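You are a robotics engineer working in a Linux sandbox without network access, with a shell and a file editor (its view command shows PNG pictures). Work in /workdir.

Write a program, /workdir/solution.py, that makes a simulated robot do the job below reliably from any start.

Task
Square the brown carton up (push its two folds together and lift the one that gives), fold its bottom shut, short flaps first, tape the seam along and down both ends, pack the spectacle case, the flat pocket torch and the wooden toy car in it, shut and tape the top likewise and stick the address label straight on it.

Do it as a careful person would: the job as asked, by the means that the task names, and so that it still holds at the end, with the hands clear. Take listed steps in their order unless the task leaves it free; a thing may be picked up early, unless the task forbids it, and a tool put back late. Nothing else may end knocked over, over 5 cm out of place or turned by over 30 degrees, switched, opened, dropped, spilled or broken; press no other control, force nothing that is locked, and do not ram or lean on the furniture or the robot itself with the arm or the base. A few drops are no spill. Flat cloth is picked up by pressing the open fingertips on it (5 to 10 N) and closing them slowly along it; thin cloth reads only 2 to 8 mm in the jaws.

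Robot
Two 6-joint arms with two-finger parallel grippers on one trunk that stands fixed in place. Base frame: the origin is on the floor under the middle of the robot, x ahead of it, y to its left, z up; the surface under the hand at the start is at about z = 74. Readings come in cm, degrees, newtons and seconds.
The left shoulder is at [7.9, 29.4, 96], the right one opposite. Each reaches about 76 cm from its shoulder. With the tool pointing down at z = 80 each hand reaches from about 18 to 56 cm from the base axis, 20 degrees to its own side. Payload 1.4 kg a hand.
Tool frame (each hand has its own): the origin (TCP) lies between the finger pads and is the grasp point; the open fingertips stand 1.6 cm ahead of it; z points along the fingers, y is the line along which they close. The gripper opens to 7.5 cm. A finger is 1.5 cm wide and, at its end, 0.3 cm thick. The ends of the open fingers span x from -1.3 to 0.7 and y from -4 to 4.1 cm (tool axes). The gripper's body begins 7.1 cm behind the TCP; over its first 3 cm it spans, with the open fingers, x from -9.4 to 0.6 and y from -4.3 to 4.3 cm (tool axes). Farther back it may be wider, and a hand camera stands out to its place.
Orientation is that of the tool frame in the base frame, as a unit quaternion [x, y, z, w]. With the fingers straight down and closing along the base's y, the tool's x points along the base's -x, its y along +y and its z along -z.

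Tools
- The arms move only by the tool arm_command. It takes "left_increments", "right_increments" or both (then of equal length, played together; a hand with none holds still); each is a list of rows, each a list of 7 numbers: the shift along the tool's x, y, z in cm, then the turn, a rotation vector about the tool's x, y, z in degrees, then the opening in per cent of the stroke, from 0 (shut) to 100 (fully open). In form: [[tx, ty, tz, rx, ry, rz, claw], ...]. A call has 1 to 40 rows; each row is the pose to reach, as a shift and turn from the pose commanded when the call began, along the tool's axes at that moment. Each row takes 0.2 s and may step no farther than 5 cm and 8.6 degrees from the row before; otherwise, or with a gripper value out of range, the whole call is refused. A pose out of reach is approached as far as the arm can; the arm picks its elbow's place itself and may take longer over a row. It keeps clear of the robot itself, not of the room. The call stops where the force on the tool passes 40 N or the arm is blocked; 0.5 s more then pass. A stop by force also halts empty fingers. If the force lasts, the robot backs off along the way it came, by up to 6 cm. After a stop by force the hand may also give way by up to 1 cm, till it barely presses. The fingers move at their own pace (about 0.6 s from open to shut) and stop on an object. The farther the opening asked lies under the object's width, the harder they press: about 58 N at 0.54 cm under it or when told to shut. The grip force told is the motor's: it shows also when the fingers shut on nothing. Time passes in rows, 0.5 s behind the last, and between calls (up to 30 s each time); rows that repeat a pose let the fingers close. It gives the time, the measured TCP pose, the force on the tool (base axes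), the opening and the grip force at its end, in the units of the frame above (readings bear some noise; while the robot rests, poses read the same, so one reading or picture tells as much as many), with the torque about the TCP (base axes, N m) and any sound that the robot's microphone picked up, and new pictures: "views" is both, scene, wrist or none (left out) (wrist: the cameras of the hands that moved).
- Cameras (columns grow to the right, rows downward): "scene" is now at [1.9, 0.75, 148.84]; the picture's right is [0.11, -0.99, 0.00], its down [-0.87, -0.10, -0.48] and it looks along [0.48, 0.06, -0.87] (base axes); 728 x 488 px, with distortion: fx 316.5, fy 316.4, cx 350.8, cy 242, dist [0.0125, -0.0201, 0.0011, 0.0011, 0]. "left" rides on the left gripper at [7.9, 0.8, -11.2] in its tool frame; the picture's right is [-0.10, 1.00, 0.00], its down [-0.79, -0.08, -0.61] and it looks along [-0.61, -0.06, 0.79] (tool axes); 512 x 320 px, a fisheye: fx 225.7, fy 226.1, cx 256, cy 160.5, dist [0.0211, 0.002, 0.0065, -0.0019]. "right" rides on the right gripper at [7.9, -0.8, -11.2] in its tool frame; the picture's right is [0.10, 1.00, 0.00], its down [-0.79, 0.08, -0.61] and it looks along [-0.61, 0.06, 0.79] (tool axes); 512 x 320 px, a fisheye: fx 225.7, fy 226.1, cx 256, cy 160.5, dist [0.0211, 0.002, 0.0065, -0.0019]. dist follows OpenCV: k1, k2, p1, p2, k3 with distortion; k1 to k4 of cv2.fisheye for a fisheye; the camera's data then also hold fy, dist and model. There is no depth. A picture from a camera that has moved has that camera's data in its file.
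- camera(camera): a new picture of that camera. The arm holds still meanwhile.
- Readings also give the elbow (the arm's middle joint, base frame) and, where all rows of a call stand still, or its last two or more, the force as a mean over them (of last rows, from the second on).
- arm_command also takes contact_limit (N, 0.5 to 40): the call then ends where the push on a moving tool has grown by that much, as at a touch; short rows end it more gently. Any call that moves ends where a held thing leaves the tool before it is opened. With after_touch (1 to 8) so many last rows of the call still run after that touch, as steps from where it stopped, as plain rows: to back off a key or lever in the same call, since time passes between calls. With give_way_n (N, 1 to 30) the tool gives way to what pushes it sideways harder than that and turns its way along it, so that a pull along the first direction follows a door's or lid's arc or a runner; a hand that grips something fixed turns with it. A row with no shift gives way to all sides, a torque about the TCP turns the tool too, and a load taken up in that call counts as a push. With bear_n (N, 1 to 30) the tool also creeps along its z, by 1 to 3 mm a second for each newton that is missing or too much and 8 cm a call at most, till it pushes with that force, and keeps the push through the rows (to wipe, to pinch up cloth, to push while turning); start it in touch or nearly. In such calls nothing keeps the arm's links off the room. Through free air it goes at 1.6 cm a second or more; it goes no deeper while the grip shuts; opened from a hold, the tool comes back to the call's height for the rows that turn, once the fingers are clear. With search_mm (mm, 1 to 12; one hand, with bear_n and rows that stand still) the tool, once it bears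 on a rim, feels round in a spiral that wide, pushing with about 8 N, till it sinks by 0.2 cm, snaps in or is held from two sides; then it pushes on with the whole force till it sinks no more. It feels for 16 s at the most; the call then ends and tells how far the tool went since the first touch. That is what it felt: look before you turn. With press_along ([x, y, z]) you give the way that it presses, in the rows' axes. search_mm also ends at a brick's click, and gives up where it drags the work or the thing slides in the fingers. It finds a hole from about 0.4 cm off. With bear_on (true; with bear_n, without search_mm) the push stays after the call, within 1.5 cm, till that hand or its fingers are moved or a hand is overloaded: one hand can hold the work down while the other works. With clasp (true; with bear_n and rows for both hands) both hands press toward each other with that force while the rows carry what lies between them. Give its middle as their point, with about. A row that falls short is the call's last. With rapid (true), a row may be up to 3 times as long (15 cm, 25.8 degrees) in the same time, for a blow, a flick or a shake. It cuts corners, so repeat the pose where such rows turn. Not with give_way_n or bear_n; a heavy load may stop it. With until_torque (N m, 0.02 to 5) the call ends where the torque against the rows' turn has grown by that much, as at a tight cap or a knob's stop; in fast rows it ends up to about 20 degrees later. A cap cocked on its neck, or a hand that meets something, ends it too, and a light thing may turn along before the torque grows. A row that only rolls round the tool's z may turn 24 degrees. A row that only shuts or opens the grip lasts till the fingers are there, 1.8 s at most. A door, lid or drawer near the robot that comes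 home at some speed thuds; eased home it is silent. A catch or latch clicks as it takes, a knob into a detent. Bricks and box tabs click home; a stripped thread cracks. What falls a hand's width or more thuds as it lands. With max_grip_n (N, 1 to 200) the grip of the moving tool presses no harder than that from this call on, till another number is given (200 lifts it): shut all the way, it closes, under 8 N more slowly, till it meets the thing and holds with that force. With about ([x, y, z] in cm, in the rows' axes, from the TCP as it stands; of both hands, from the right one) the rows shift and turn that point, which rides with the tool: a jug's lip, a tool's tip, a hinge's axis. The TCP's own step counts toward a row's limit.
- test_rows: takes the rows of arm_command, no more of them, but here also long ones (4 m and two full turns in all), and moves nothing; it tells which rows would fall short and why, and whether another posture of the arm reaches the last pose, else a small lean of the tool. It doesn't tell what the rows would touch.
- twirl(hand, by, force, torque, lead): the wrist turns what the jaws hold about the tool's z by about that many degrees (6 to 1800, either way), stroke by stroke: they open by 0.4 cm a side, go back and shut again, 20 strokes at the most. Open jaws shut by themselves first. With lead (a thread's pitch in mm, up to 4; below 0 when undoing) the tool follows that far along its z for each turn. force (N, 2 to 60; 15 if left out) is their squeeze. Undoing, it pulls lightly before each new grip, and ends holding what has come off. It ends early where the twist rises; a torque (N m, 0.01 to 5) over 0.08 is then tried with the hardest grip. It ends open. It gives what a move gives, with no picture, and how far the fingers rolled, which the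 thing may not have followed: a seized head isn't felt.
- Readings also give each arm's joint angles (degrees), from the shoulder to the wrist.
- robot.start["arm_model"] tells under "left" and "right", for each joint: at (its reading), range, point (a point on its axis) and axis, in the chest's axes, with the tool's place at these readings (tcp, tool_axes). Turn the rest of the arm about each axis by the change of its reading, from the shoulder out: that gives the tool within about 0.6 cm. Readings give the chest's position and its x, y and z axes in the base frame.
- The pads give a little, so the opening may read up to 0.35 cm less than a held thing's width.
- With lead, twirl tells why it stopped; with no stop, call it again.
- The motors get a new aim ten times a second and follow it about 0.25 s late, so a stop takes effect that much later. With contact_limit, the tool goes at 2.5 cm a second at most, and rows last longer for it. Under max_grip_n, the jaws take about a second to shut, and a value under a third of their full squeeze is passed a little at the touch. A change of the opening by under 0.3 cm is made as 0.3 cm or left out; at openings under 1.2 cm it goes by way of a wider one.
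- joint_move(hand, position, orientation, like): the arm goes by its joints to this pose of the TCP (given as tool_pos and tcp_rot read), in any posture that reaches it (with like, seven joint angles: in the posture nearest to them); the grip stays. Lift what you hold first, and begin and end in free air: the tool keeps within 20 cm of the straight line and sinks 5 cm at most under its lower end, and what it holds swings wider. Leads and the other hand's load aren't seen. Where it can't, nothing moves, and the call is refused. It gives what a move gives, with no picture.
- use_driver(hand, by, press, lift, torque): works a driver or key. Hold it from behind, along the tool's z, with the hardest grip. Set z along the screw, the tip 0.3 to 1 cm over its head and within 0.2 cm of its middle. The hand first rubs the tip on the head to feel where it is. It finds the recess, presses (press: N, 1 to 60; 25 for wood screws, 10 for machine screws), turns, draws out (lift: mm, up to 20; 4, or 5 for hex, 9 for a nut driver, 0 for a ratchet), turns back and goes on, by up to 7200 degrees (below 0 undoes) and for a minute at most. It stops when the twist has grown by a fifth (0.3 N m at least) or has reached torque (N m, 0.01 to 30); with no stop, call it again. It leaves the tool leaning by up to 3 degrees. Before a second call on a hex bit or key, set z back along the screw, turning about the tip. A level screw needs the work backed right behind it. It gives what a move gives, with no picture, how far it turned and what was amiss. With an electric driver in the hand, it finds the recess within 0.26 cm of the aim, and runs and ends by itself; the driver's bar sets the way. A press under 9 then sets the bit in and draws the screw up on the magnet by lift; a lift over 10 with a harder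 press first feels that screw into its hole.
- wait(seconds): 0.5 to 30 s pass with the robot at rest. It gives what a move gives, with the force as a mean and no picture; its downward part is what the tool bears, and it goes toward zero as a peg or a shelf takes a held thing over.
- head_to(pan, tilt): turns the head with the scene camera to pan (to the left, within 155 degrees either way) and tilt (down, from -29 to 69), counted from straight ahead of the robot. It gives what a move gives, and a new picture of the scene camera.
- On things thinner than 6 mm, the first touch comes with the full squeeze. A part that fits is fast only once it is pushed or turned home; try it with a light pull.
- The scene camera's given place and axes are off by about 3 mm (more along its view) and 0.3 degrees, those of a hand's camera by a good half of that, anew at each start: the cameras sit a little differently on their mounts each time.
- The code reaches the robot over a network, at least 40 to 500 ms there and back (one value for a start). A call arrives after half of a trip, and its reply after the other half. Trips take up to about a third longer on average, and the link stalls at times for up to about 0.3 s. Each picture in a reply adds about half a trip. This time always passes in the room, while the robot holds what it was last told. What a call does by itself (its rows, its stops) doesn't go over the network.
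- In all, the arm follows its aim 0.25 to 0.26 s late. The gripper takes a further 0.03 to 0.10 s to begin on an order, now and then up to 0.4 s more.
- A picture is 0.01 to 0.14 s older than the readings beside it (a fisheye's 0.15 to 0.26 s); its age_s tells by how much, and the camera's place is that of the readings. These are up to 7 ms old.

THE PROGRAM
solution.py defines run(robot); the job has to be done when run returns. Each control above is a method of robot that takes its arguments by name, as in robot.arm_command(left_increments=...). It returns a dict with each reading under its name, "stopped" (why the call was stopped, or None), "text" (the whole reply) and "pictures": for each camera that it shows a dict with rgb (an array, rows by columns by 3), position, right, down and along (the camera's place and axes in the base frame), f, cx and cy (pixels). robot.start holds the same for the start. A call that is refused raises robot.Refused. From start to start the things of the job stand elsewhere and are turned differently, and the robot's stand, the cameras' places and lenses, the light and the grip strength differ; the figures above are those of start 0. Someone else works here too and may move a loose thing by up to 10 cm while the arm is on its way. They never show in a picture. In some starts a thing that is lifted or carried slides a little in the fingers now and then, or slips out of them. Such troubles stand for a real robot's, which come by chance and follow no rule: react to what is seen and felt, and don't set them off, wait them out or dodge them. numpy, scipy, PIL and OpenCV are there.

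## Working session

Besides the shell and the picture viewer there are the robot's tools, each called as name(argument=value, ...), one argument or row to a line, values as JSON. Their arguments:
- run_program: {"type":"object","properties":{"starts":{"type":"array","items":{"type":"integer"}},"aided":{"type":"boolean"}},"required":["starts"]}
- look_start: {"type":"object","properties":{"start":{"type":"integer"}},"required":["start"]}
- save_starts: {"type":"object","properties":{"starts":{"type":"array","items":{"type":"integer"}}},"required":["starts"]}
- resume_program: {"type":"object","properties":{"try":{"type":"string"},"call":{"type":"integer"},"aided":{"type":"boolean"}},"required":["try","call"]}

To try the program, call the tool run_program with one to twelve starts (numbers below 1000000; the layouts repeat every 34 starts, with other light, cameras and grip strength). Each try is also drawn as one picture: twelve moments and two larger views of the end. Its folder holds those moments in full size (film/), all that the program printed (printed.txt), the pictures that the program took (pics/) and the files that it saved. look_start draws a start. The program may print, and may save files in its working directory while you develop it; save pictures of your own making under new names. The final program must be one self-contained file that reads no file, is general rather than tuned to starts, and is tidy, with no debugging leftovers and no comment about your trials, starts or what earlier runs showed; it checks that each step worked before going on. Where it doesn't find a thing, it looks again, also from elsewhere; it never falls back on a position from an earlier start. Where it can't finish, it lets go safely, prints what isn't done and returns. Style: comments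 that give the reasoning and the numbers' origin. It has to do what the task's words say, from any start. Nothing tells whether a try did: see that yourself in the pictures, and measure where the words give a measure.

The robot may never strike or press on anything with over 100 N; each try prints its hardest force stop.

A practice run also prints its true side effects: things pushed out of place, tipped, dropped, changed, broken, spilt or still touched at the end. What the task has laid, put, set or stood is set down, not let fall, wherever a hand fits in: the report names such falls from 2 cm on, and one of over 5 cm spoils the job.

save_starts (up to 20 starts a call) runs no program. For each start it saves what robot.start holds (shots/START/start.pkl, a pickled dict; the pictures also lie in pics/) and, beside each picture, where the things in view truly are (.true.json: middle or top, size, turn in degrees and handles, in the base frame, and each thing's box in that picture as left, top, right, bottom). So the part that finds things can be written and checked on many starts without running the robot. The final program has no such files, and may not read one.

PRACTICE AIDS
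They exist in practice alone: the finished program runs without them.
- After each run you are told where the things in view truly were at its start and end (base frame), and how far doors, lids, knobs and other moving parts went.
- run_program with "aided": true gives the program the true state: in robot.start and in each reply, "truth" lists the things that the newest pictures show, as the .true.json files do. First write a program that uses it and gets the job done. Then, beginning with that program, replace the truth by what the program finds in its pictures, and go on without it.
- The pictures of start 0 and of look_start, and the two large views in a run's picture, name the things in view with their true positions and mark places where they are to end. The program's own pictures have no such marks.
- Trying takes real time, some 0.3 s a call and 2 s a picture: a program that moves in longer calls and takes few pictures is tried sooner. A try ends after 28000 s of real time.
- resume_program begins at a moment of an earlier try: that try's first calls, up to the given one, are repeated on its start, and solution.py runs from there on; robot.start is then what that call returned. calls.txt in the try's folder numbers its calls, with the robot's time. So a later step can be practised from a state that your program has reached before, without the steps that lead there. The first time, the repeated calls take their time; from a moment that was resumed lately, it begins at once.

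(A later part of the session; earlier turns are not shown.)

```bash
cd /workdir && ls && wc -l src/*.py && ls runs | tail -20
```

```text
__pycache__
build
last
pics
py
runs
shots
show
solution.py
src
start0
tools
view
   313 src/arms.py
    38 src/base0.py
   133 src/dbg.py
   135 src/dev.py
    22 src/e1.py
    39 src/e10.py
    50 src/e11.py
    48 src/e12.py
    58 src/e13.py
    36 src/e14.py
    45 src/e15.py
    53 src/e16.py
    57 src/e17.py
    50 src/e18.py
    47 src/e19.py
    12 src/e2.py
    54 src/e20.py
    38 src/e21.py
    47 src/e22.py
    64 src/e23.py
    59 src/e24.py
    49 src/e25.py
    40 src/e26.py
    29 src/e3.py
     4 src/e30.py
     8 src/e31.py
     5 src/e32.py
     5 src/e33.py
     6 src/e34.py
    25 src/e35.py
    20 src/e4.py
     7 src/e40.py
     9 src/e41.py
    34 src/e42.py
     3 src/e43.py
     8 src/e44.py
     4 src/e45.py
     3 src/e46.py
    12 src/e47.py
    26 src/e5.py
    29 src/e6.py
    17 src/e7.py
    21 src/e8.py
    30 src/e9.py
   234 src/geo.py
   176 src/model.py
   260 src/see.py
   153 src/steps1.py
   241 src/steps2.py
   462 src/steps3.py
   376 src/steps4.py
   176 src/steps5.py
   109 src/steps6.py
    34 src/x.py
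  4013 total
075_start20
075_start22
075_start3
075_start7
075_start9
076_start0
076_start1
076_start17
076_start20
076_start22
076_start3
076_start7
077_start0
077_start1
077_start10
077_start17
077_start20
077_start22
077_start3
077_start7
```

```bash
cd /workdir && cat src/steps4.py
```

```text
# ---------------------------------------------------------------- shutting an end
KEPT = 0.57  # the share of a bend that a crease keeps if it has lasted 10 s


def iron(p, azimuth, steeper=0):
    """Finger ends at p, pointing down so far that the fingers' slanted edge lies level for 11 cm behind them."""
    return pointing(p, 54 + steeper, azimuth, 180)


@again_if_missed
def bend_short_flap(job, k):
    """Takes a short flap by its edge and bends it in as far as the hand fits between the long flaps.

    A push could not begin this: the finger ends slide on the flaps from about 8 degrees on, and the soft tube shears away.
    """
    carton = job.carton

    def way(last, *choice):
        held = [carton.hinge(k, share * last) @ pinch(*choice, reach=7.2) for share in (0, 0.3, 0.55, 0.8, 1)]
        return [shifted(held[0], 4.5 * Z)] + held

    plan = feasible(job.choose("right", way, [(55, 50, 45), (-3, -1.5, 0, 1.5, 3), range(-50, 51, 10), (1, -1)], enough=2.0,
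                               opening=[OPEN] * 2 + [0.4] * 4, skip=["carton"], work=[carton.but(shear=90).blocks(held=k)] * 6,
                               cost=lambda last, along, slant, flip: 0.1 * (55 - last) + 0.004 * abs(slant)), "bend a short flap")
    grasp_flap(job, "right", OPEN, plan.way[:2])
    job.move("right", *plan.way[2:], step=1.2, turn=4)
    job.call("wait", seconds=10)
    job.move("right", *plan.way[4:2:-1], step=1.2, turn=5)
    job.put_carton(carton.folded(k, KEPT * plan.choice[0]))
    off_flap(job, "right", k)


@again_if_missed
def iron_short_flap(job, k, last):
    """Presses straight down on the bent flap's edge, which needs no second hand. Down between the walls, the
    flap squares the tube. The finger ends point to the right flap's crease, so that one can be pressed past level."""
    carton, first = job.carton.but(shear=90), job.carton.upper[k]
    # The flap's angle, how far the finger ends are past its edge and over it, and the force.
    stages = [(first, 3.8, 2.5, 0), (first, 3.8, -0.4, 0), (50, 3.5, -0.4, 3), (70, 2.8, -0.4, 5), (88, 2.2 + k, -0.4, 6)]
    tips = [carton.on_flap(k, angle, FLAP) + past * carton.seam + up * Z for angle, past, up, _ in stages]
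    tips.append(carton.on_flap(k, last, 6.2) if k == 0 else tips[-1])

    def way(swing, steeper):
        return [iron(p, bearing(carton.seam) + swing, steeper * share) for p, share in zip(tips, (0, 0, 0, 0, 0.3, 1))]

    plan = feasible(job.choose("right", way, [(0, -8, 8), (5, 10) if k else (12, 18)], opening=0, skip=["carton"],
                               work=[carton.blocks(held=k)] * 6, cost=lambda swing, _: 0.05 * abs(swing)), "press a short flap")
    arrive(job, "right", 0, plan.way[0])
    job.move("right", *[loaded("right", job.ahead("right", T), (-stage[3] * Z, apply(T, TIP)))
                        for T, stage in zip(plan.way[1:], stages[1:] + stages[-1:])], step=1.2)
    job.call("wait", seconds=10)
    job.move("right", *plan.way[4::-1], step=1.5)
    job.put_carton(carton.folded(k, KEPT * last))


def off_the_end(carton, T):
    """The way out of a pinch on a long flap. The wrist rises, for it is close to its limit and to the robot's stand."""
    return turned(drawn_back(T, 5.5), carton.across, 12, apply(T, -4 * Z))


@again_if_missed
def pinch_long_flap(job, k):
    """Takes a long flap near its left end, with the fingers along its crease."""
    carton, toward = job.carton, (1 if k == 1 else -1)

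    def way(along, slant):
        held = [carton.hinge(k, angle) @ pinch(along * toward, -slant * toward, -toward, 5.5) for angle in (carton.upper[k], 30, 62, 76)]
        return [shifted(held[0], 4.5 * carton.hinge(k)[:3, 2]), *held, off_the_end(carton, held[-1])]

    shut = carton.folded(0, 90).folded(2, 90)
    work = [shut.blocks()] * 2 + [shut.blocks(held=k)] * 2 + [[]] * 2
    plan = feasible(job.choose("left", way, [(8.7, 9.4), (90, 86, 82, 76, 70, 60)], opening=[5, 5, 1, 1, 1, 1], skip=["carton"],
                               work=work, mates=[job.body("right")] * 6, enough=2.0,
                               cost=lambda along, slant: along - 8.7 + (0.2 if k == 1 else 0.05) * (90 - slant)), "take a long flap", -3)
    grasp_flap(job, "left", 5.5, plan.way[:2])


def folding(job, k, *angles):
    """The left hand's poses for these angles of the long flap that it holds."""
    return [job.carton.hinge(k, angle) @ inv(job.carton.hinge(k)) @ job.aim["left"] for angle in angles]


def fold_long_flap(job, k, angle):
    job.move("left", *folding(job, k, *np.linspace(job.carton.upper[k], angle, 6)[1:]), step=1.2, turn=4)
    job.put_carton(job.carton.folded(k, angle))


def spread_near_flap(job):
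    """The right hand bends its flap out of the way and leaves it."""
    grip = inv(job.carton.hinge(3)) @ job.aim["right"]
    job.move("right", *[job.carton.hinge(3, SPREAD * share) @ grip for share in (0.5, 1)], step=1.2, turn=5, hold=8)
    job.put_carton(job.carton.folded(3, 0.45 * SPREAD))
    job.move("right", job.carton.hinge(3) @ grip, step=1.2, turn=5)
    off_flap(job, "right", 3)


def hold_short_flaps(job):
    """Lays the slanted edge of the right hand's fingers across both short flaps and presses them level.

    Left as they spring back, they would jam the first long flap.
    """
    carton = job.carton
    level = carton.middle + (HEIGHT / 2 - 0.1) * Z

    def way(swing, lean, aside):
        edge = level - aside * carton.across
        forward = heading(bearing(carton.seam) + swing)
        T = turned(iron(edge + 5.6 * forward, bearing(forward)), carton.seam, lean, edge)
        # The left flap stands higher, and the heel of the fingers must not come down in front of its edge.
        return [shifted(T, up * Z - back * forward) for up, back in ((11, 2), (5.5, 2), (3.7, 0), (0, 0))]

    work = [carton.blocks()] + [carton.folded(0, 120).folded(2, 120).folded(1, a).blocks() for a in (0, 0, 20)]
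    plan = feasible(job.choose("right", way, [(0, 8, 16, 24), (0, 10, 20), (0, 1, 2, 3)], opening=0, skip=["carton"], work=work,
                               mates=job.shapes("left", folding(job, 1, 32) * 4), cost=lambda swing, lean, aside: 0.02 * (swing + lean)),
                    "hold the short flaps")
    job.opening["right"] = 0
    job.travel("right", plan.way[0])
    *down, low = [job.ahead("right", T) for T in plan.way[1:]]
    job.move("right", *down, loaded("right", low, (-7 * Z, level)), step=1.2, hold=2)
    return plan.way[0]


def finish_long_flap(job, k):
    """The left hand folds as far as its finger under the flap allows. There the right one takes over and presses the flap
    level for a while. Otherwise it would spring back so far that one hand could not press both long flaps down."""
    fold_long_flap(job, k, 76)
    carton = see_again(job)

    def way(along, *slope):
        spots = [carton.on_flap(k, angle, 5.4 / sin(angle)) + along * carton.seam for angle in (72, 90)]
        return [pointing(p, *slope) for p in (spots[0] + 5 * Z, *spots)]

    work = [carton.folded(k, angle).blocks() for angle in (55, 76, 92)]
    plan = feasible(job.choose("right", way, [(4, 7), (45, 55, 65), range(-60, 91, 30), (0, 180, 90, -90)], opening=0, enough=1.5,
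                               skip=["carton"], work=work, mates=[job.body("left")] * 3,
                               cost=lambda along, pitch, azimuth, roll: 0.02 * (65 - pitch) + 0.03 * along), "press a long flap")
    job.opening["right"] = 0
    job.travel("right", plan.way[0])
    on, level = [job.ahead("right", T) for T in plan.way[1:]]
    job.move("right", shifted(on, 2.2 * Z), step=1)
    job.feel(["right"], -Z, 4, 0.35, 3.2)
    job.opening["left"] = 1.6
    eased = folding(job, k, 70)[0]
    job.move("left", eased, hold=3)
    job.move("left", off_the_end(carton, eased), step=1.2, turn=3)
    job.move("right", loaded("right", level, (-8 * Z, apply(level, TIP))), step=1)
    job.call("wait", seconds=10)
    job.move("right", on, plan.way[0], step=1.2)
    job.put_carton(carton.folded(k, KEPT * 90))
    job.park("right")
    see_again(job)


def flap_left_up(job):
    """1 if the far long flap stands up, which leaves the dark inside in view. -1 if the near one does, which then
    juts out beyond the carton's end. Else 0."""
    carton, sight = see_again(job), job.look()
    body, card = sight.draw(carton.panels()) > 0, sight.mask("card")
    inside = sight.draw([prism(carton.T @ pose(2.2 * Y), oblong(6.5, 3.4), *[HEIGHT / 2 + CARD] * 2)]) > 0
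    inside &= ~sight.behind(job.body("left"), 0.2)
    dark = sight.light < np.percentile(sight.light[card & body], 80) - 1.0
    beyond = sight.draw([apply(carton.hinge(3, 48), [[x, 0, z] for x in (0, LENGTH / 2) for z in (0, FLAP)])]) > 0
    beyond &= ~grown(body, 4)
    if TRACE: print("   dark", (dark & inside).sum(), inside.sum(), "jut", (card & beyond).sum(), beyond.sum())
    return 1 if (dark & inside).sum() > 0.25 * inside.sum() else -int((card & beyond).sum() > 0.4 * beyond.sum())


@again_if_missed
def press_long_flaps(job):
    """Presses the long flaps down with a finger on each, near their left ends, and stays there.

    If the fingers miss one, they come again more to that side.
    """
    aside = 0.0
    for _ in range(4):
        carton = job.carton
        shut = carton.but(upper=None)
        top = carton.middle + (HEIGHT / 2 + CARD) * Z - 7 * carton.seam + aside * carton.across
        plan = feasible(job.choose("left", lambda pitch: [pointing(top + up * Z, pitch, bearing(carton.seam)) for up in (7.5, 0)],
                                   [(25, 35, 45, 55)], cost=lambda pitch: 0.02 * abs(pitch - 38), opening=OPEN, skip=["carton"],
                                   work=[carton.blocks(), shut.blocks()]), "press the long flaps")
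        arrive(job, "left", OPEN, plan.way[0])
        job.settle({"left": plan.way[0]}, turn=True)
        low = job.ahead("left", plan.way[1])
        job.move("left", low, loaded("left", low, (-16 * Z, top)), step=1, hold=2)
        # Nearer to the seam the fingers have more lever on the flaps.
        job.opening["left"] = 3.5
        job.move("left", loaded("left", shifted(low, -aside * carton.across), (-14 * Z, top)), hold=4)
        job.put_carton(shut)
        side = flap_left_up(job)
        if not side and job.tip("left")[2] < top[2] + 1.6:
            return
        job.move("left", low, plan.way[0], step=1.5)
        job.put_carton(job.carton.but(upper=carton.upper))
        see_again(job)
        aside += 1.1 * side
    raise Failed("the long flaps do not go down")


def shut_end(job):
    """Short flaps, then long flaps."""
    slide_to(job, job.bench, 2.5, 6)
    job.park("left")
    # The goods leave room for a flap to go 16 degrees past level.
    for k, last in ((0, 106 if job.carton.lower is None else 115), (2, 88)):
        bend_short_flap(job, k)
        see_again(job, 8)
        iron_short_flap(job, k, last)
        see_again(job)
    take_near_flap(job, [at_bench(job, job.carton, 90)])
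    steer(job, "right")
    pinch_long_flap(job, 1)
    spread_near_flap(job)
    steer(job, "left")
    above = hold_short_flaps(job)
    fold_long_flap(job, 1, 32)
    job.move("right", above, step=2)
    job.put_carton(job.carton.folded(0, 88).folded(2, 88))
    finish_long_flap(job, 1)
    pinch_long_flap(job, 3)
    steer(job, "left")
    finish_long_flap(job, 3)
    job.park("left")


# ---------------------------------------------------------------- taping
END = LENGTH / 2 + CARD + ROLLER  # from the carton's middle to the roller on an end wall
TAIL = 5.0  # the tape goes this far down the ends, as on the leaflet


class Seam:
    """The roller's place is given by how far it is along the seam, from the middle toward the left end, and how high
    over the top. The gun hangs nose down and leans back by so many degrees."""

    def __init__(self, carton):
        self.top, self.way = carton.middle + (HEIGHT / 2 + CARD) * Z, -carton.seam
        self.across, self.aside = carton.across, 0.0

    def hand(self, along, height, lean, forward=0.0, down=0.0):
        """The command for that pose of the gun, with these pushes (N) at the roller."""
        nose = self.way * sin(lean) - Z * cos(lean)
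        G = pose(self.top + along * self.way + self.aside * self.across + height * Z, frame(cross(Z, self.way), x=nose))
        return loaded("right", G @ TAPING_GRIP, (forward * self.way - down * Z, G[:3, 3]), (GUN_WEIGHT * Z, apply(G, GUN_MIDDLE)))

    def roller(self, job):
        p = (job.at("right") @ inv(TAPING_GRIP))[:3, 3] - self.top
        return p @ self.way, p[2]

    def centre(self, job, height):
        """Tape sticks only with the roller within 1.5 cm of the seam, which is about how far it strays from its reading.
        So the head compares the roller's black near end, 2.4 cm from its middle, with the seam ahead of it."""
        sight, here = job.look(), pose(self.top + self.roller(job)[0] * self.way, frame(Z, x=self.way))
        end, black = sight.dark_line(here @ pose([1, 2.4, height]), 9, 2, ~sight.mask("blue"))
        seam, sharp = sight.dark_line(here @ pose(7 * X), 8, 4, sight.mask("card"))
        if TRACE: print("   centre %.1f %.2f %.1f %.2f" % (end, black, seam, sharp))
        if black > 0.5:
            self.aside += np.clip(end - (seam if sharp > 0.06 else 0), -2, 2)


def pin_plan(job, seam, lean):
    """The left finger ends on the far long flap, clear of the gun's way over the left half."""
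    run = [(1, ROLLER, -10), (5, ROLLER, -25), (8, ROLLER, lean), (END + 3, 0, lean), (END + 2, -TAIL, lean), (END + 5, -TAIL, lean + 20)]
    mates = job.shapes("right", [seam.hand(*stage) for stage in run])
    carton = job.carton

    def way(along, *slope):
        return [pointing(seam.top + along * seam.way + 6 * carton.across, *slope)] * len(run)

    def cost(along, pitch, azimuth, roll):
        return 0.003 * abs(roll) + 0.02 * abs(along - 3) + 0.04 * (35 - pitch)

    return feasible(job.choose("left", way, [(0, 3, 5, 7), (15, 20, 27, 35), range(-120, -59, 10), (0, -45, 45, -90, 90)], cost,
                               opening=0, skip=["carton"], work=[carton.blocks()] * len(run), mates=mates),
                    "hold the carton for the tape", -3)


def draw_tape(job):
    """Up the right end, along the seam and down the left end, where the blade cuts the tape.

    Tells whether it sounded like one strip: the tape rips as it is laid and snaps where a strip ends.
    """
    seam = Seam(job.carton)
    stages = [(8, ROLLER), (END, -1), (END, -TAIL)]
    lean = next((a for a in (-52, -49, -46) if all(solve("right", seam.hand(*s, a, -2.5))[1] > 3 for s in stages)), -44)
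    pin = pin_plan(job, seam, lean).way[0]

    def go(*stages, step=0.6, **options):
        job.move("right", *[seam.hand(*stage) for stage in stages], step=step, turn=3, **options)
        return seam.roller(job)

    job.travel("right", seam.hand(-10, ROLLER + 2.5, 4), step=2.5, turn=5)
    seam.centre(job, seam.roller(job)[1])
    go((-END - 4, ROLLER + 2, 0), (-END - 6, -1, 4), (-END - 6, -TAIL - 0.5, 8), step=1.5)
    job.heard.clear()
    # The wrist gives 1.4 cm a newton along the seam, so a push finds the wall wherever it exactly is.
    wall, middle = go((-END, -TAIL - 0.5, 8, 3), step=1, hold=2)[0], seam.aside
    for push, aside in ((4.5, 0), (6, 0), (6, 0.7), (6, -0.7), (7, 0)):
        seam.aside = middle + aside
        wall = go((wall, -TAIL - 0.5, 8, push), hold=2)[0]
        go((wall, -TAIL + 1.5, 8, push), hold=1)
        begun = "rip" in job.heard
        if TRACE: print("   wall", len(LOG) - 1, push, aside, begun)
        if begun:
            break
        go((wall, -TAIL + 1.5, 8, 0), (wall, -TAIL - 0.5, 8, 0), step=1)
    go((wall, -2, 8, push))
    for height in np.arange(-1.6, 3.7, 0.4):
        if go((wall, height, 8, 4))[0] > wall + 1.5:
            break
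    else:
        raise Failed("the roller did not get over the carton's edge")
    # The strip ends if the roller goes on for more than about 3 cm round the edge without pressing.
    level = go((wall + 1.8, height, 8, 0, 5), hold=2)[1]
    level = go((wall + 4, level, 6, 0, 5))[1]
    seam.centre(job, ROLLER)
    level = go((-4, level, -3, 0, 5))[1]
    level = go((1, level, -10, 0, 5))[1]
    # Half the seam holds the flaps, so the left hand can make way.
    job.move("left", shifted(job.at("left"), 2 * Z + 2 * seam.way), shifted(job.at("left"), 5 * Z + 6 * seam.way))
    job.opening["left"] = 0
    job.travel("left", shifted(pin, 4 * Z))
    job.move("left", loaded("left", job.ahead("left", pin), (-14 * Z, apply(pin, TIP))), step=1, hold=2)
    # On its open flaps the carton sways with the finger, which strays by about a centimetre as it takes the load.
    job.settle({"left": pin}, 0.2, (1, 1, 0))
    seam.centre(job, ROLLER)
    # The roller is up to 2 cm from where it reads, and that changes with the lean. So the gun takes the lean for
    # the end wall while it still feels the top.
    end = END + np.clip(wall + END, -1.5, 1.5)
    for along, tilt in ((4, -24), (6, -38), (7.5, lean)):
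        level = go((end - END + along, level, tilt, 0, 5))[1]
    under = level - ROLLER
    for along in np.arange(end - 3, END + 5, 0.8):
        end, height = go((along, level, lean, 0, 5.5), step=0.4)
        if height < level - 1:
            break
    else:
        raise Failed("the roller did not get to the carton's edge")
    end = go((end, under - 1, lean), (end - 2.5, under - 1, lean, -3), hold=2)[0]
    go((end, under - 0.7, lean, -4.5), hold=2)
    go((end, under - TAIL, lean, -4))
    whole = begun and "snap" not in job.heard
    job.heard.clear()
    for tilt in range(lean + 8, lean + 27, 6):
        go((end, under - TAIL, tilt, -3.5))
        if "snap" in job.heard:
            break
    go((end + 6, under - TAIL, tilt), (end + 6, 6, tilt / 2), step=1.5)
    job.move("left", shifted(job.at("left"), 5 * Z))
    return whole and "snap" in job.heard


def tape_shows(job):
    """Whether the head sees tape on every centimetre of the seam and of the first 3 cm down the left end."""
    carton, sight = job.carton, job.look()
    top = carton.middle + (HEIGHT / 2 + CARD) * Z
    spots = [top + along * carton.seam for along in range(-10, 11)]
    spots += [top - (LENGTH / 2 + CARD) * carton.seam - down * Z for down in (0, 1, 2, 3)]
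    px = sight.project([[p + aside * carton.across for aside in (-1, 0, 1)] for p in spots]).round().astype(int)
    return bool(sight.mask("tape")[px[..., 1], px[..., 0]].any(1).all())


def tape_seam(job):
    """Tapes the folded end while the left hand holds it shut, and goes over it again if the strip has a gap."""
    for _ in range(3):
        slide_to(job, taping_place(job), 2.2, 4)
        take_gun(job, lambda place: TAPING_GRIP)
        press_long_flaps(job)
        whole = draw_tape(job)
        set_down(job, "tape gun", "right", TAPING_GRIP, job.gun_spot)
        job.park("left")
        see_again(job)
        if whole and tape_shows(job):
            return
    raise Failed("the tape does not cover the seam")
```

```bash
cd /workdir && cat src/steps5.py src/steps6.py src/e40.py
```

```text
# ---------------------------------------------------------------- turning over
# Between two finger ends the carton swings as on an axle. This point of the end walls is about level with its centre of
# mass and nearer, so that the carton comes to hang with its far wall down once it is lifted by 5.5 cm.
AXLE, LIFT = vec(0, -4.2, -1.6), 8.0


def laid_over(carton, shift):
    """The carton after that quarter turn and a shift, seen from its open end."""
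    T = turned(carton.T, carton.seam, -90, apply(carton.T, AXLE)) @ pose(0 * Z, rot(X, 180))
    return Carton(T, carton.shear, carton.lower, carton.upper).moved(shift).resting()


def clasp_plan(job, shift, skip=()):
    """The hands only shift, for the carton slides out between finger ends that turn. They keep out of its swing."""
    carton = job.carton
    swing = Block(carton.T @ pose(AXLE + 4 * Z), (LENGTH + 2 * CARD, 28, 36))

    def way(hand, *slope):
        T, out = on_end_wall(carton, hand, AXLE, *slope), OUTWARD[hand] * carton.seam
        held = [T, shifted(T, LIFT * Z), shifted(T, shift + 0.8 * Z)]
        if all(solve(hand, squeezing(hand, H, 18, carton))[1] > 2 for H in held):
            return [shifted(T, 3 * out), *held, shifted(held[-1], 4 * out + 2 * Z)]

    return choose_clasp(job, way, [[swing]] * 3 + [laid_over(carton, shift).blocks()] * 2, skip)


def choose_lying_place(job):
    """How far to shift the carton so that it can be stood up again, were the loose things away. Reserves the room."""
    loose, best = ["tape gun", *GOODS], (-99, None, None)
    for along, across in sorted(itertools.product((0, -4, 4, 8), (0, 4, 8, 12)), key=lambda p: math.dist(p, (0, 4))):
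        shift = along * job.carton.seam + across * job.carton.across
        cartons = carton_way(job, laid_over(job.carton, shift), loose)
        spheres = np.vstack([filled(c.blocks()) for c in cartons[:-1]])
        score = min(room(spheres, job.others("carton", *loose) + TRUNK) - 0.5, job.inside_edge([cartons[0].middle]) - 7)
        plans = []
        for plan in (lambda: stand_plan(job, cartons, loose), lambda: clasp_plan(job, shift, loose)):
            if score > best[0]:
                plans.append(plan())
                score = min(score, plans[-1].score)
        if score > best[0]:
            ways = [("left", plans[0].way), *plans[1].way.items()]
            best = (score, shift, np.vstack([spheres, *[b for hand, way in ways for b in job.shapes(hand, way, 0)]]))
        if score > 0.5:
            break
    if best[1] is None:
        raise Failed("found no place to turn the carton over")
    job.reserve(best[2])
    return best[1]


def lay_over(job, shift, force):
    """Lifts the carton between the hands till it has swung round, and lays it on its far wall. Tells whether it did."""
    carton, plan = job.carton, feasible(clasp_plan(job, shift), "clasp the carton", -2)
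    for hand in HANDS:
        job.opening[hand] = 0
        job.travel(hand, plan.way[hand][0])
    if not still_there(job):
        return False
    stages = [(1, 0), (1, force), (1, force), (2, force), (3, force), (3, 0)]
    job.glide(**{h: [squeezing(h, plan.way[h][i], push, carton) for i, push in stages] for h in HANDS}, step=0.7)
    job.glide(**{hand: plan.way[hand][-1:] for hand in HANDS}, step=1.5)
    # Lying, the carton shows the head no more of the tape than a tail.
    sight = job.look()
    tape = sight.mask("tape") & (sight.draw([prism(carton.T, oblong(32, 36), 0, HEIGHT / 2)]) > 0)
    strip = sight.draw([prism(carton.T, oblong(LENGTH, 4.8), HEIGHT / 2, HEIGHT / 2)])
    if TRACE: print("   tape", tape.sum(), strip.sum())
    if np.count_nonzero(tape) > 0.7 * np.count_nonzero(strip):
        see_again(job)
        return False
    job.put_carton(laid_over(carton, shift))
    return True


def turn_over(job):
    """A quarter turn between the hands, and another one by a flap."""
    for force in (18, 18, 21, 24):
        shift = choose_lying_place(job)
        make_room(job)
        if lay_over(job, shift, force):
            break
        job.park(*HANDS)
    else:
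        raise Failed("the carton did not swing over")
    job.reserve()
    see_again(job)
    job.park("right")
    stand_up(job)
    steer(job, "left")
    grip = inv(job.carton.hinge(1)) @ job.aim["left"]
    job.put_carton(job.carton.folded(1, 0))
    job.move("left", job.carton.hinge(1) @ grip, step=1.2, turn=4)
    off_flap(job, "left", 1)
    job.park("left")
    see_again(job)


# ---------------------------------------------------------------- packing
def in_carton(carton, along, across, height, tilt=0.0):
    """The hand pointing down into the carton with its camera toward the left end and its finger ends at that height over
    the bottom. It is 20.2 cm long, so it fits no other way. A tilt takes the finger ends toward the far wall."""
    p = carton.middle + along * carton.seam + across * carton.across + (height - HEIGHT / 2) * Z
    return tip_at(p, rot(carton.seam, tilt) @ frame(-Z, x=-carton.seam))


def packing_way(carton, across, height, tilt, ease):
    """The hand goes in with room on the fingers' side. Then it shifts till they touch the flap there, which leaves all
    the spare 1.8 cm to the camera, whatever the errors. Over the carton it leans as far as the arm's reach asks."""
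    rim = HEIGHT + FLAP
    return [in_carton(carton, -0.5, 0, rim + 3.5, ease), in_carton(carton, -0.5, 0, rim - 4, ease / 3),
            in_carton(carton, -0.5, 0, rim - 8.5), in_carton(carton, 2.0, 0, rim - 8.5),
            in_carton(carton, 1.6, across, rim - 9, tilt), in_carton(carton, 1.4, across, height + 1, tilt)]


# Where each thing goes: how far from the middle toward the far wall, on how high a bed, and the hand's tilt. The hand is
# too long to reach the carton's ends, so there are two lanes only and the torch lies on the case. The wrist's motor
# stands out toward the far flap, so that lane is nearer to the middle.
PACKING = {"spectacle case": (-3.8, 0, -10), "wooden toy car": (3.0, 0, 12), "flat pocket torch": (-3.5, 3.4, -3)}


def shows_inside(job, name):
    sight = job.look("right")
    mouth = prism(job.carton.T, oblong(LENGTH - 2, WIDTH - 2), -3, 0)
    return np.count_nonzero(sight.mask(GOODS[name][0]) & (sight.draw([mouth]) > 0)) > 150


def within_reach(job, name, place):
    """Whether the right hand can take a good there from straight above, as it has to for packing."""
    return any(plan.score > 0.3 for plan in good_grips(job, name, place, "right", upright=True))


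@again_if_lost
def pack_good(job, name):
    def grip(place):
        return "right", feasible(max(good_grips(job, name, place, "right", upright=True), default=Plan(-99, None, None),
                                     key=lambda plan: plan.score), "reach the " + name).way

    for _ in range(3):
        if not within_reach(job, name, job.places[name]):
            move_good(job, name, partial(within_reach, job, name))
    job.park("left")
    take_good(job, name, grip)
    across, bed, tilt = PACKING[name]
    for _ in range(4):
        plan = feasible(job.choose("right", lambda ease: packing_way(job.carton, across, bed + 1.3, tilt, ease), [range(0, 31, 6)],
                                   cost=lambda ease: 0.04 * ease, enough=2.0, opening=job.width("right"), skip=["carton"]),
                        "reach into the carton")
        job.travel("right", plan.way[0], step=3, turn=6)
        if still_there(job):
            break
    job.settle({"right": plan.way[0]}, turn=True)
    job.move("right", *[job.ahead("right", T) for T in plan.way[1:3]], step=1.5, turn=4)
    job.move("right", *[job.ahead("right", T) for T in plan.way[3:]], step=1.2, turn=4)
    job.feel(["right"], -Z, farthest=2.2)
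    job.jaws("right", job.width("right") + (1.0 if name != "wooden toy car" else 1.4), max_grip_n=200)
    job.load["right"] = job.load["right"][:0]
    job.move("right", plan.way[-2], in_carton(job.carton, 1.2, 0, 11), *plan.way[1::-1], step=1.5, turn=4)
    if not shows_inside(job, name):
        raise Failed("the %s does not show in the carton" % name)


def pack(job):
    """The car may go in at any time, so it goes first if it lies at hand or where the others have to be passed on."""
    case, car, torch = PACKING
    for name in (case, torch, car):
        for blocking in (car, torch):
            if (name not in job.places or within_reach(job, name, job.places[name])
                    or moving_plan(job, name, partial(within_reach, job, name)).score > -1):
                break
            if blocking == car and car in job.places:
                pack_good(job, car)
            elif blocking == torch != name:
                move_good(job, torch, lambda place: place[1, 3] > 22)
        if name in job.places:
            pack_good(job, name)


# ---------------------------------------------------------------- the label
LABEL_HELD = vec(-3.7, 0, 0)  # the finger ends stop 0.4 cm short of the feeder
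LABEL_ASIDE = 3.6  # from the seam, so that the label lies on one flap as on the leaflet


def label_grip(flip, slant, pitch=0):
    """The jaws over and under the end of the label that juts out."""
    return tip_at(LABEL_HELD, rot(Y, pitch) @ frame(heading(slant), y=flip * Z))


def label_place(carton):
    return carton.T @ pose([0, LABEL_ASIDE, HEIGHT / 2 + CARD])


def laying(place, flip, slant, pitch):
    """The hand comes down till the label, drooping head first, has slid out flat. The lower finger stays clear of the top."""
    return [shifted(place @ label_grip(flip, slant, pitch), up * Z) for up in (10, 4, 1.0)]


def label_plan(job):
    label, place = job.places["label"], label_place(job.carton)

    def way(flip, slant, taking, pitch):
        T = label @ label_grip(flip, slant, taking)
        return [shifted(T, -4 * label[:3, 0]), shifted(T, 0.2 * Z), shifted(T, 7 * Z + label[:3, 0]), *laying(place, flip, slant, pitch)]

    return job.choose("left", way, [(1, -1), (0, -15, 15, -30, 30), (0, 10, 20, 30), (20, 26, 32)], opening=[4, 4, 0, 0, 0, 0],
                      cost=lambda flip, slant, taking, pitch: 0.03 * (abs(slant) + taking + pitch - 20), enough=2.0,
                      skip=["label", "carton"], work=[job.blocks["label"][:1]] * 3 + [job.carton.blocks()] * 3)


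def see_label(job, place):
    """Where the label lies on the carton, from its white part between the head and the end that may still be held up."""
    sight = job.look()
    white = ~grown(~grown(sight.mask("grey") & (sight.light > 0.1), 2), 2)
    score = np.where(white, 1.0, np.where(sight.mask("card", "tape"), -1.0, 0.0))
    flat = sight.draw([prism(place @ pose(5 * X), oblong(14, 18), 0, 0)]) > 0

    def solids(x, y, yaw):
        return [prism(place @ pose([x, y, 0], rot(Z, yaw)) @ pose(-0.9 * X), oblong(LABEL[0] - 1.8, LABEL[1]), 0, 0)]

    (x, y, yaw), share, against = sight.fit(score * flat, solids, [(0, y, 0) for y in (-2, 0, 2)], (1.5, 1.5, 8))
    if TRACE or KEEP.get("label"): print("   label %.1f %.1f %.1f" % (x, y, yaw), round(share, 2), round(against, 2), true_label(job))
    return place @ pose([x, y, 0], rot(Z, yaw)) if share > 0.25 and against < 0.1 else None


@again_if_missed
def lay_label(job):
    """Peels the label off its feeder and lays it on the carton, where it slides freely till it is pressed."""
    job.search("label")
    label, plan = job.places["label"], feasible(label_plan(job), "reach the label", -2.5)
    job.opening["left"] = 4
    job.travel("left", plan.way[0])
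    if job.find("label", job.look()) and differ(job.places["label"], label, 1.2, 6):
        raise Missed("the label has moved")
    job.settle({"left": plan.way[0]}, turn=True)
    job.move("left", job.ahead("left", plan.way[1]), step=1)
    job.jaws("left", 0)
    job.move("left", plan.way[2], step=0.8)
    flip, slant, _, pitch = plan.choice
    job.load["left"] = Block(inv(label_grip(flip, slant)) @ pose([1, 0, -1.5]), (9, LABEL[1], 3)).balls()
    job.travel("left", plan.way[3], step=3, turn=6)
    job.load["left"] = job.load["left"][:0]
    place = aim = label_place(see_again(job))
    for _ in range(3):
        over, near, low = laying(aim, flip, slant, pitch)
        job.move("left", job.ahead("left", near), step=1.5, turn=4)
        job.move("left", job.ahead("left", low), step=0.7)
        seen = see_label(job, place)
        if seen is None:
            job.move("left", over)
            raise Missed("the label does not show on the carton")
        if not differ(seen, place, 1.0, 1.5):
            break
        job.move("left", job.ahead("left", near), step=1)
        aim = place @ inv(seen) @ aim
    else:
        job.move("left", job.ahead("left", laying(aim, flip, slant, pitch)[2]), step=0.7, turn=3)
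    return place


def stick_label(job):
    """The right hand presses the label's head on before the left one lets go, and then rubs all of it down."""
    place = lay_label(job)
    strokes = [apply(place, [x, y, 0]) for x, y in ((3.5, 0), (-4.8, 0), (-4.8, 2.5), (4.8, 2.5), (4.8, -2.5), (-4.8, -2.5), (0, 0), (5, 0))]

    def way(*slope):
        return [pointing(p, *slope) for p in [strokes[0] + 5 * Z, *strokes]]

    mates = [job.body("left")] * 2 + job.shapes("left", [PARKED["left"]]) * (len(strokes) - 1)
    plan = feasible(job.choose("right", way, [(80, 70, 60, 50), range(-60, 101, 20), (0, 90, -90, 180)], opening=0, skip=["carton"],
                               cost=lambda pitch, azimuth, roll: 0.02 * (80 - pitch), enough=2.5, mates=mates,
                               work=[job.carton.blocks()] * len(mates)), "press the label on")
    job.opening["right"] = 0
    job.travel("right", plan.way[0])
    job.move("right", job.ahead("right", shifted(plan.way[1], 1.5 * Z)), step=1)
    job.feel(["right"], -Z, 4, 0.25)
    job.jaws("left", 1.2)
    job.move("left", *[shifted(job.aim["left"], -back * place[:3, 0] + up * Z) for back, up in ((4, 0.4), (7, 5))], step=1)
    job.park("left")
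    job.move("right", *[shifted(job.aim["right"], p - strokes[0]) for p in strokes[1:]], step=1)
    job.move("right", shifted(job.aim["right"], 6 * Z))
    job.park("right")
    place = label_place(see_again(job))
    seen = see_label(job, place)
    if seen is None or differ(seen, place, 3, 5):
        raise Failed("the label is not straight on the carton")
def main(job):
    global TRACE; TRACE=1; KEEP['label']=1
    job.search(*KINDS); job.bench=choose_bench(job); mark('survey')
    square_up(job); job.park('right'); stand_up(job); set_square(job); ready_gun(job)
    shut_end(job); tape_seam(job); turn_over(job)
    pack(job)
    shut_end(job); tape_seam(job); stick_label(job); return_gun(job); mark('done')
```

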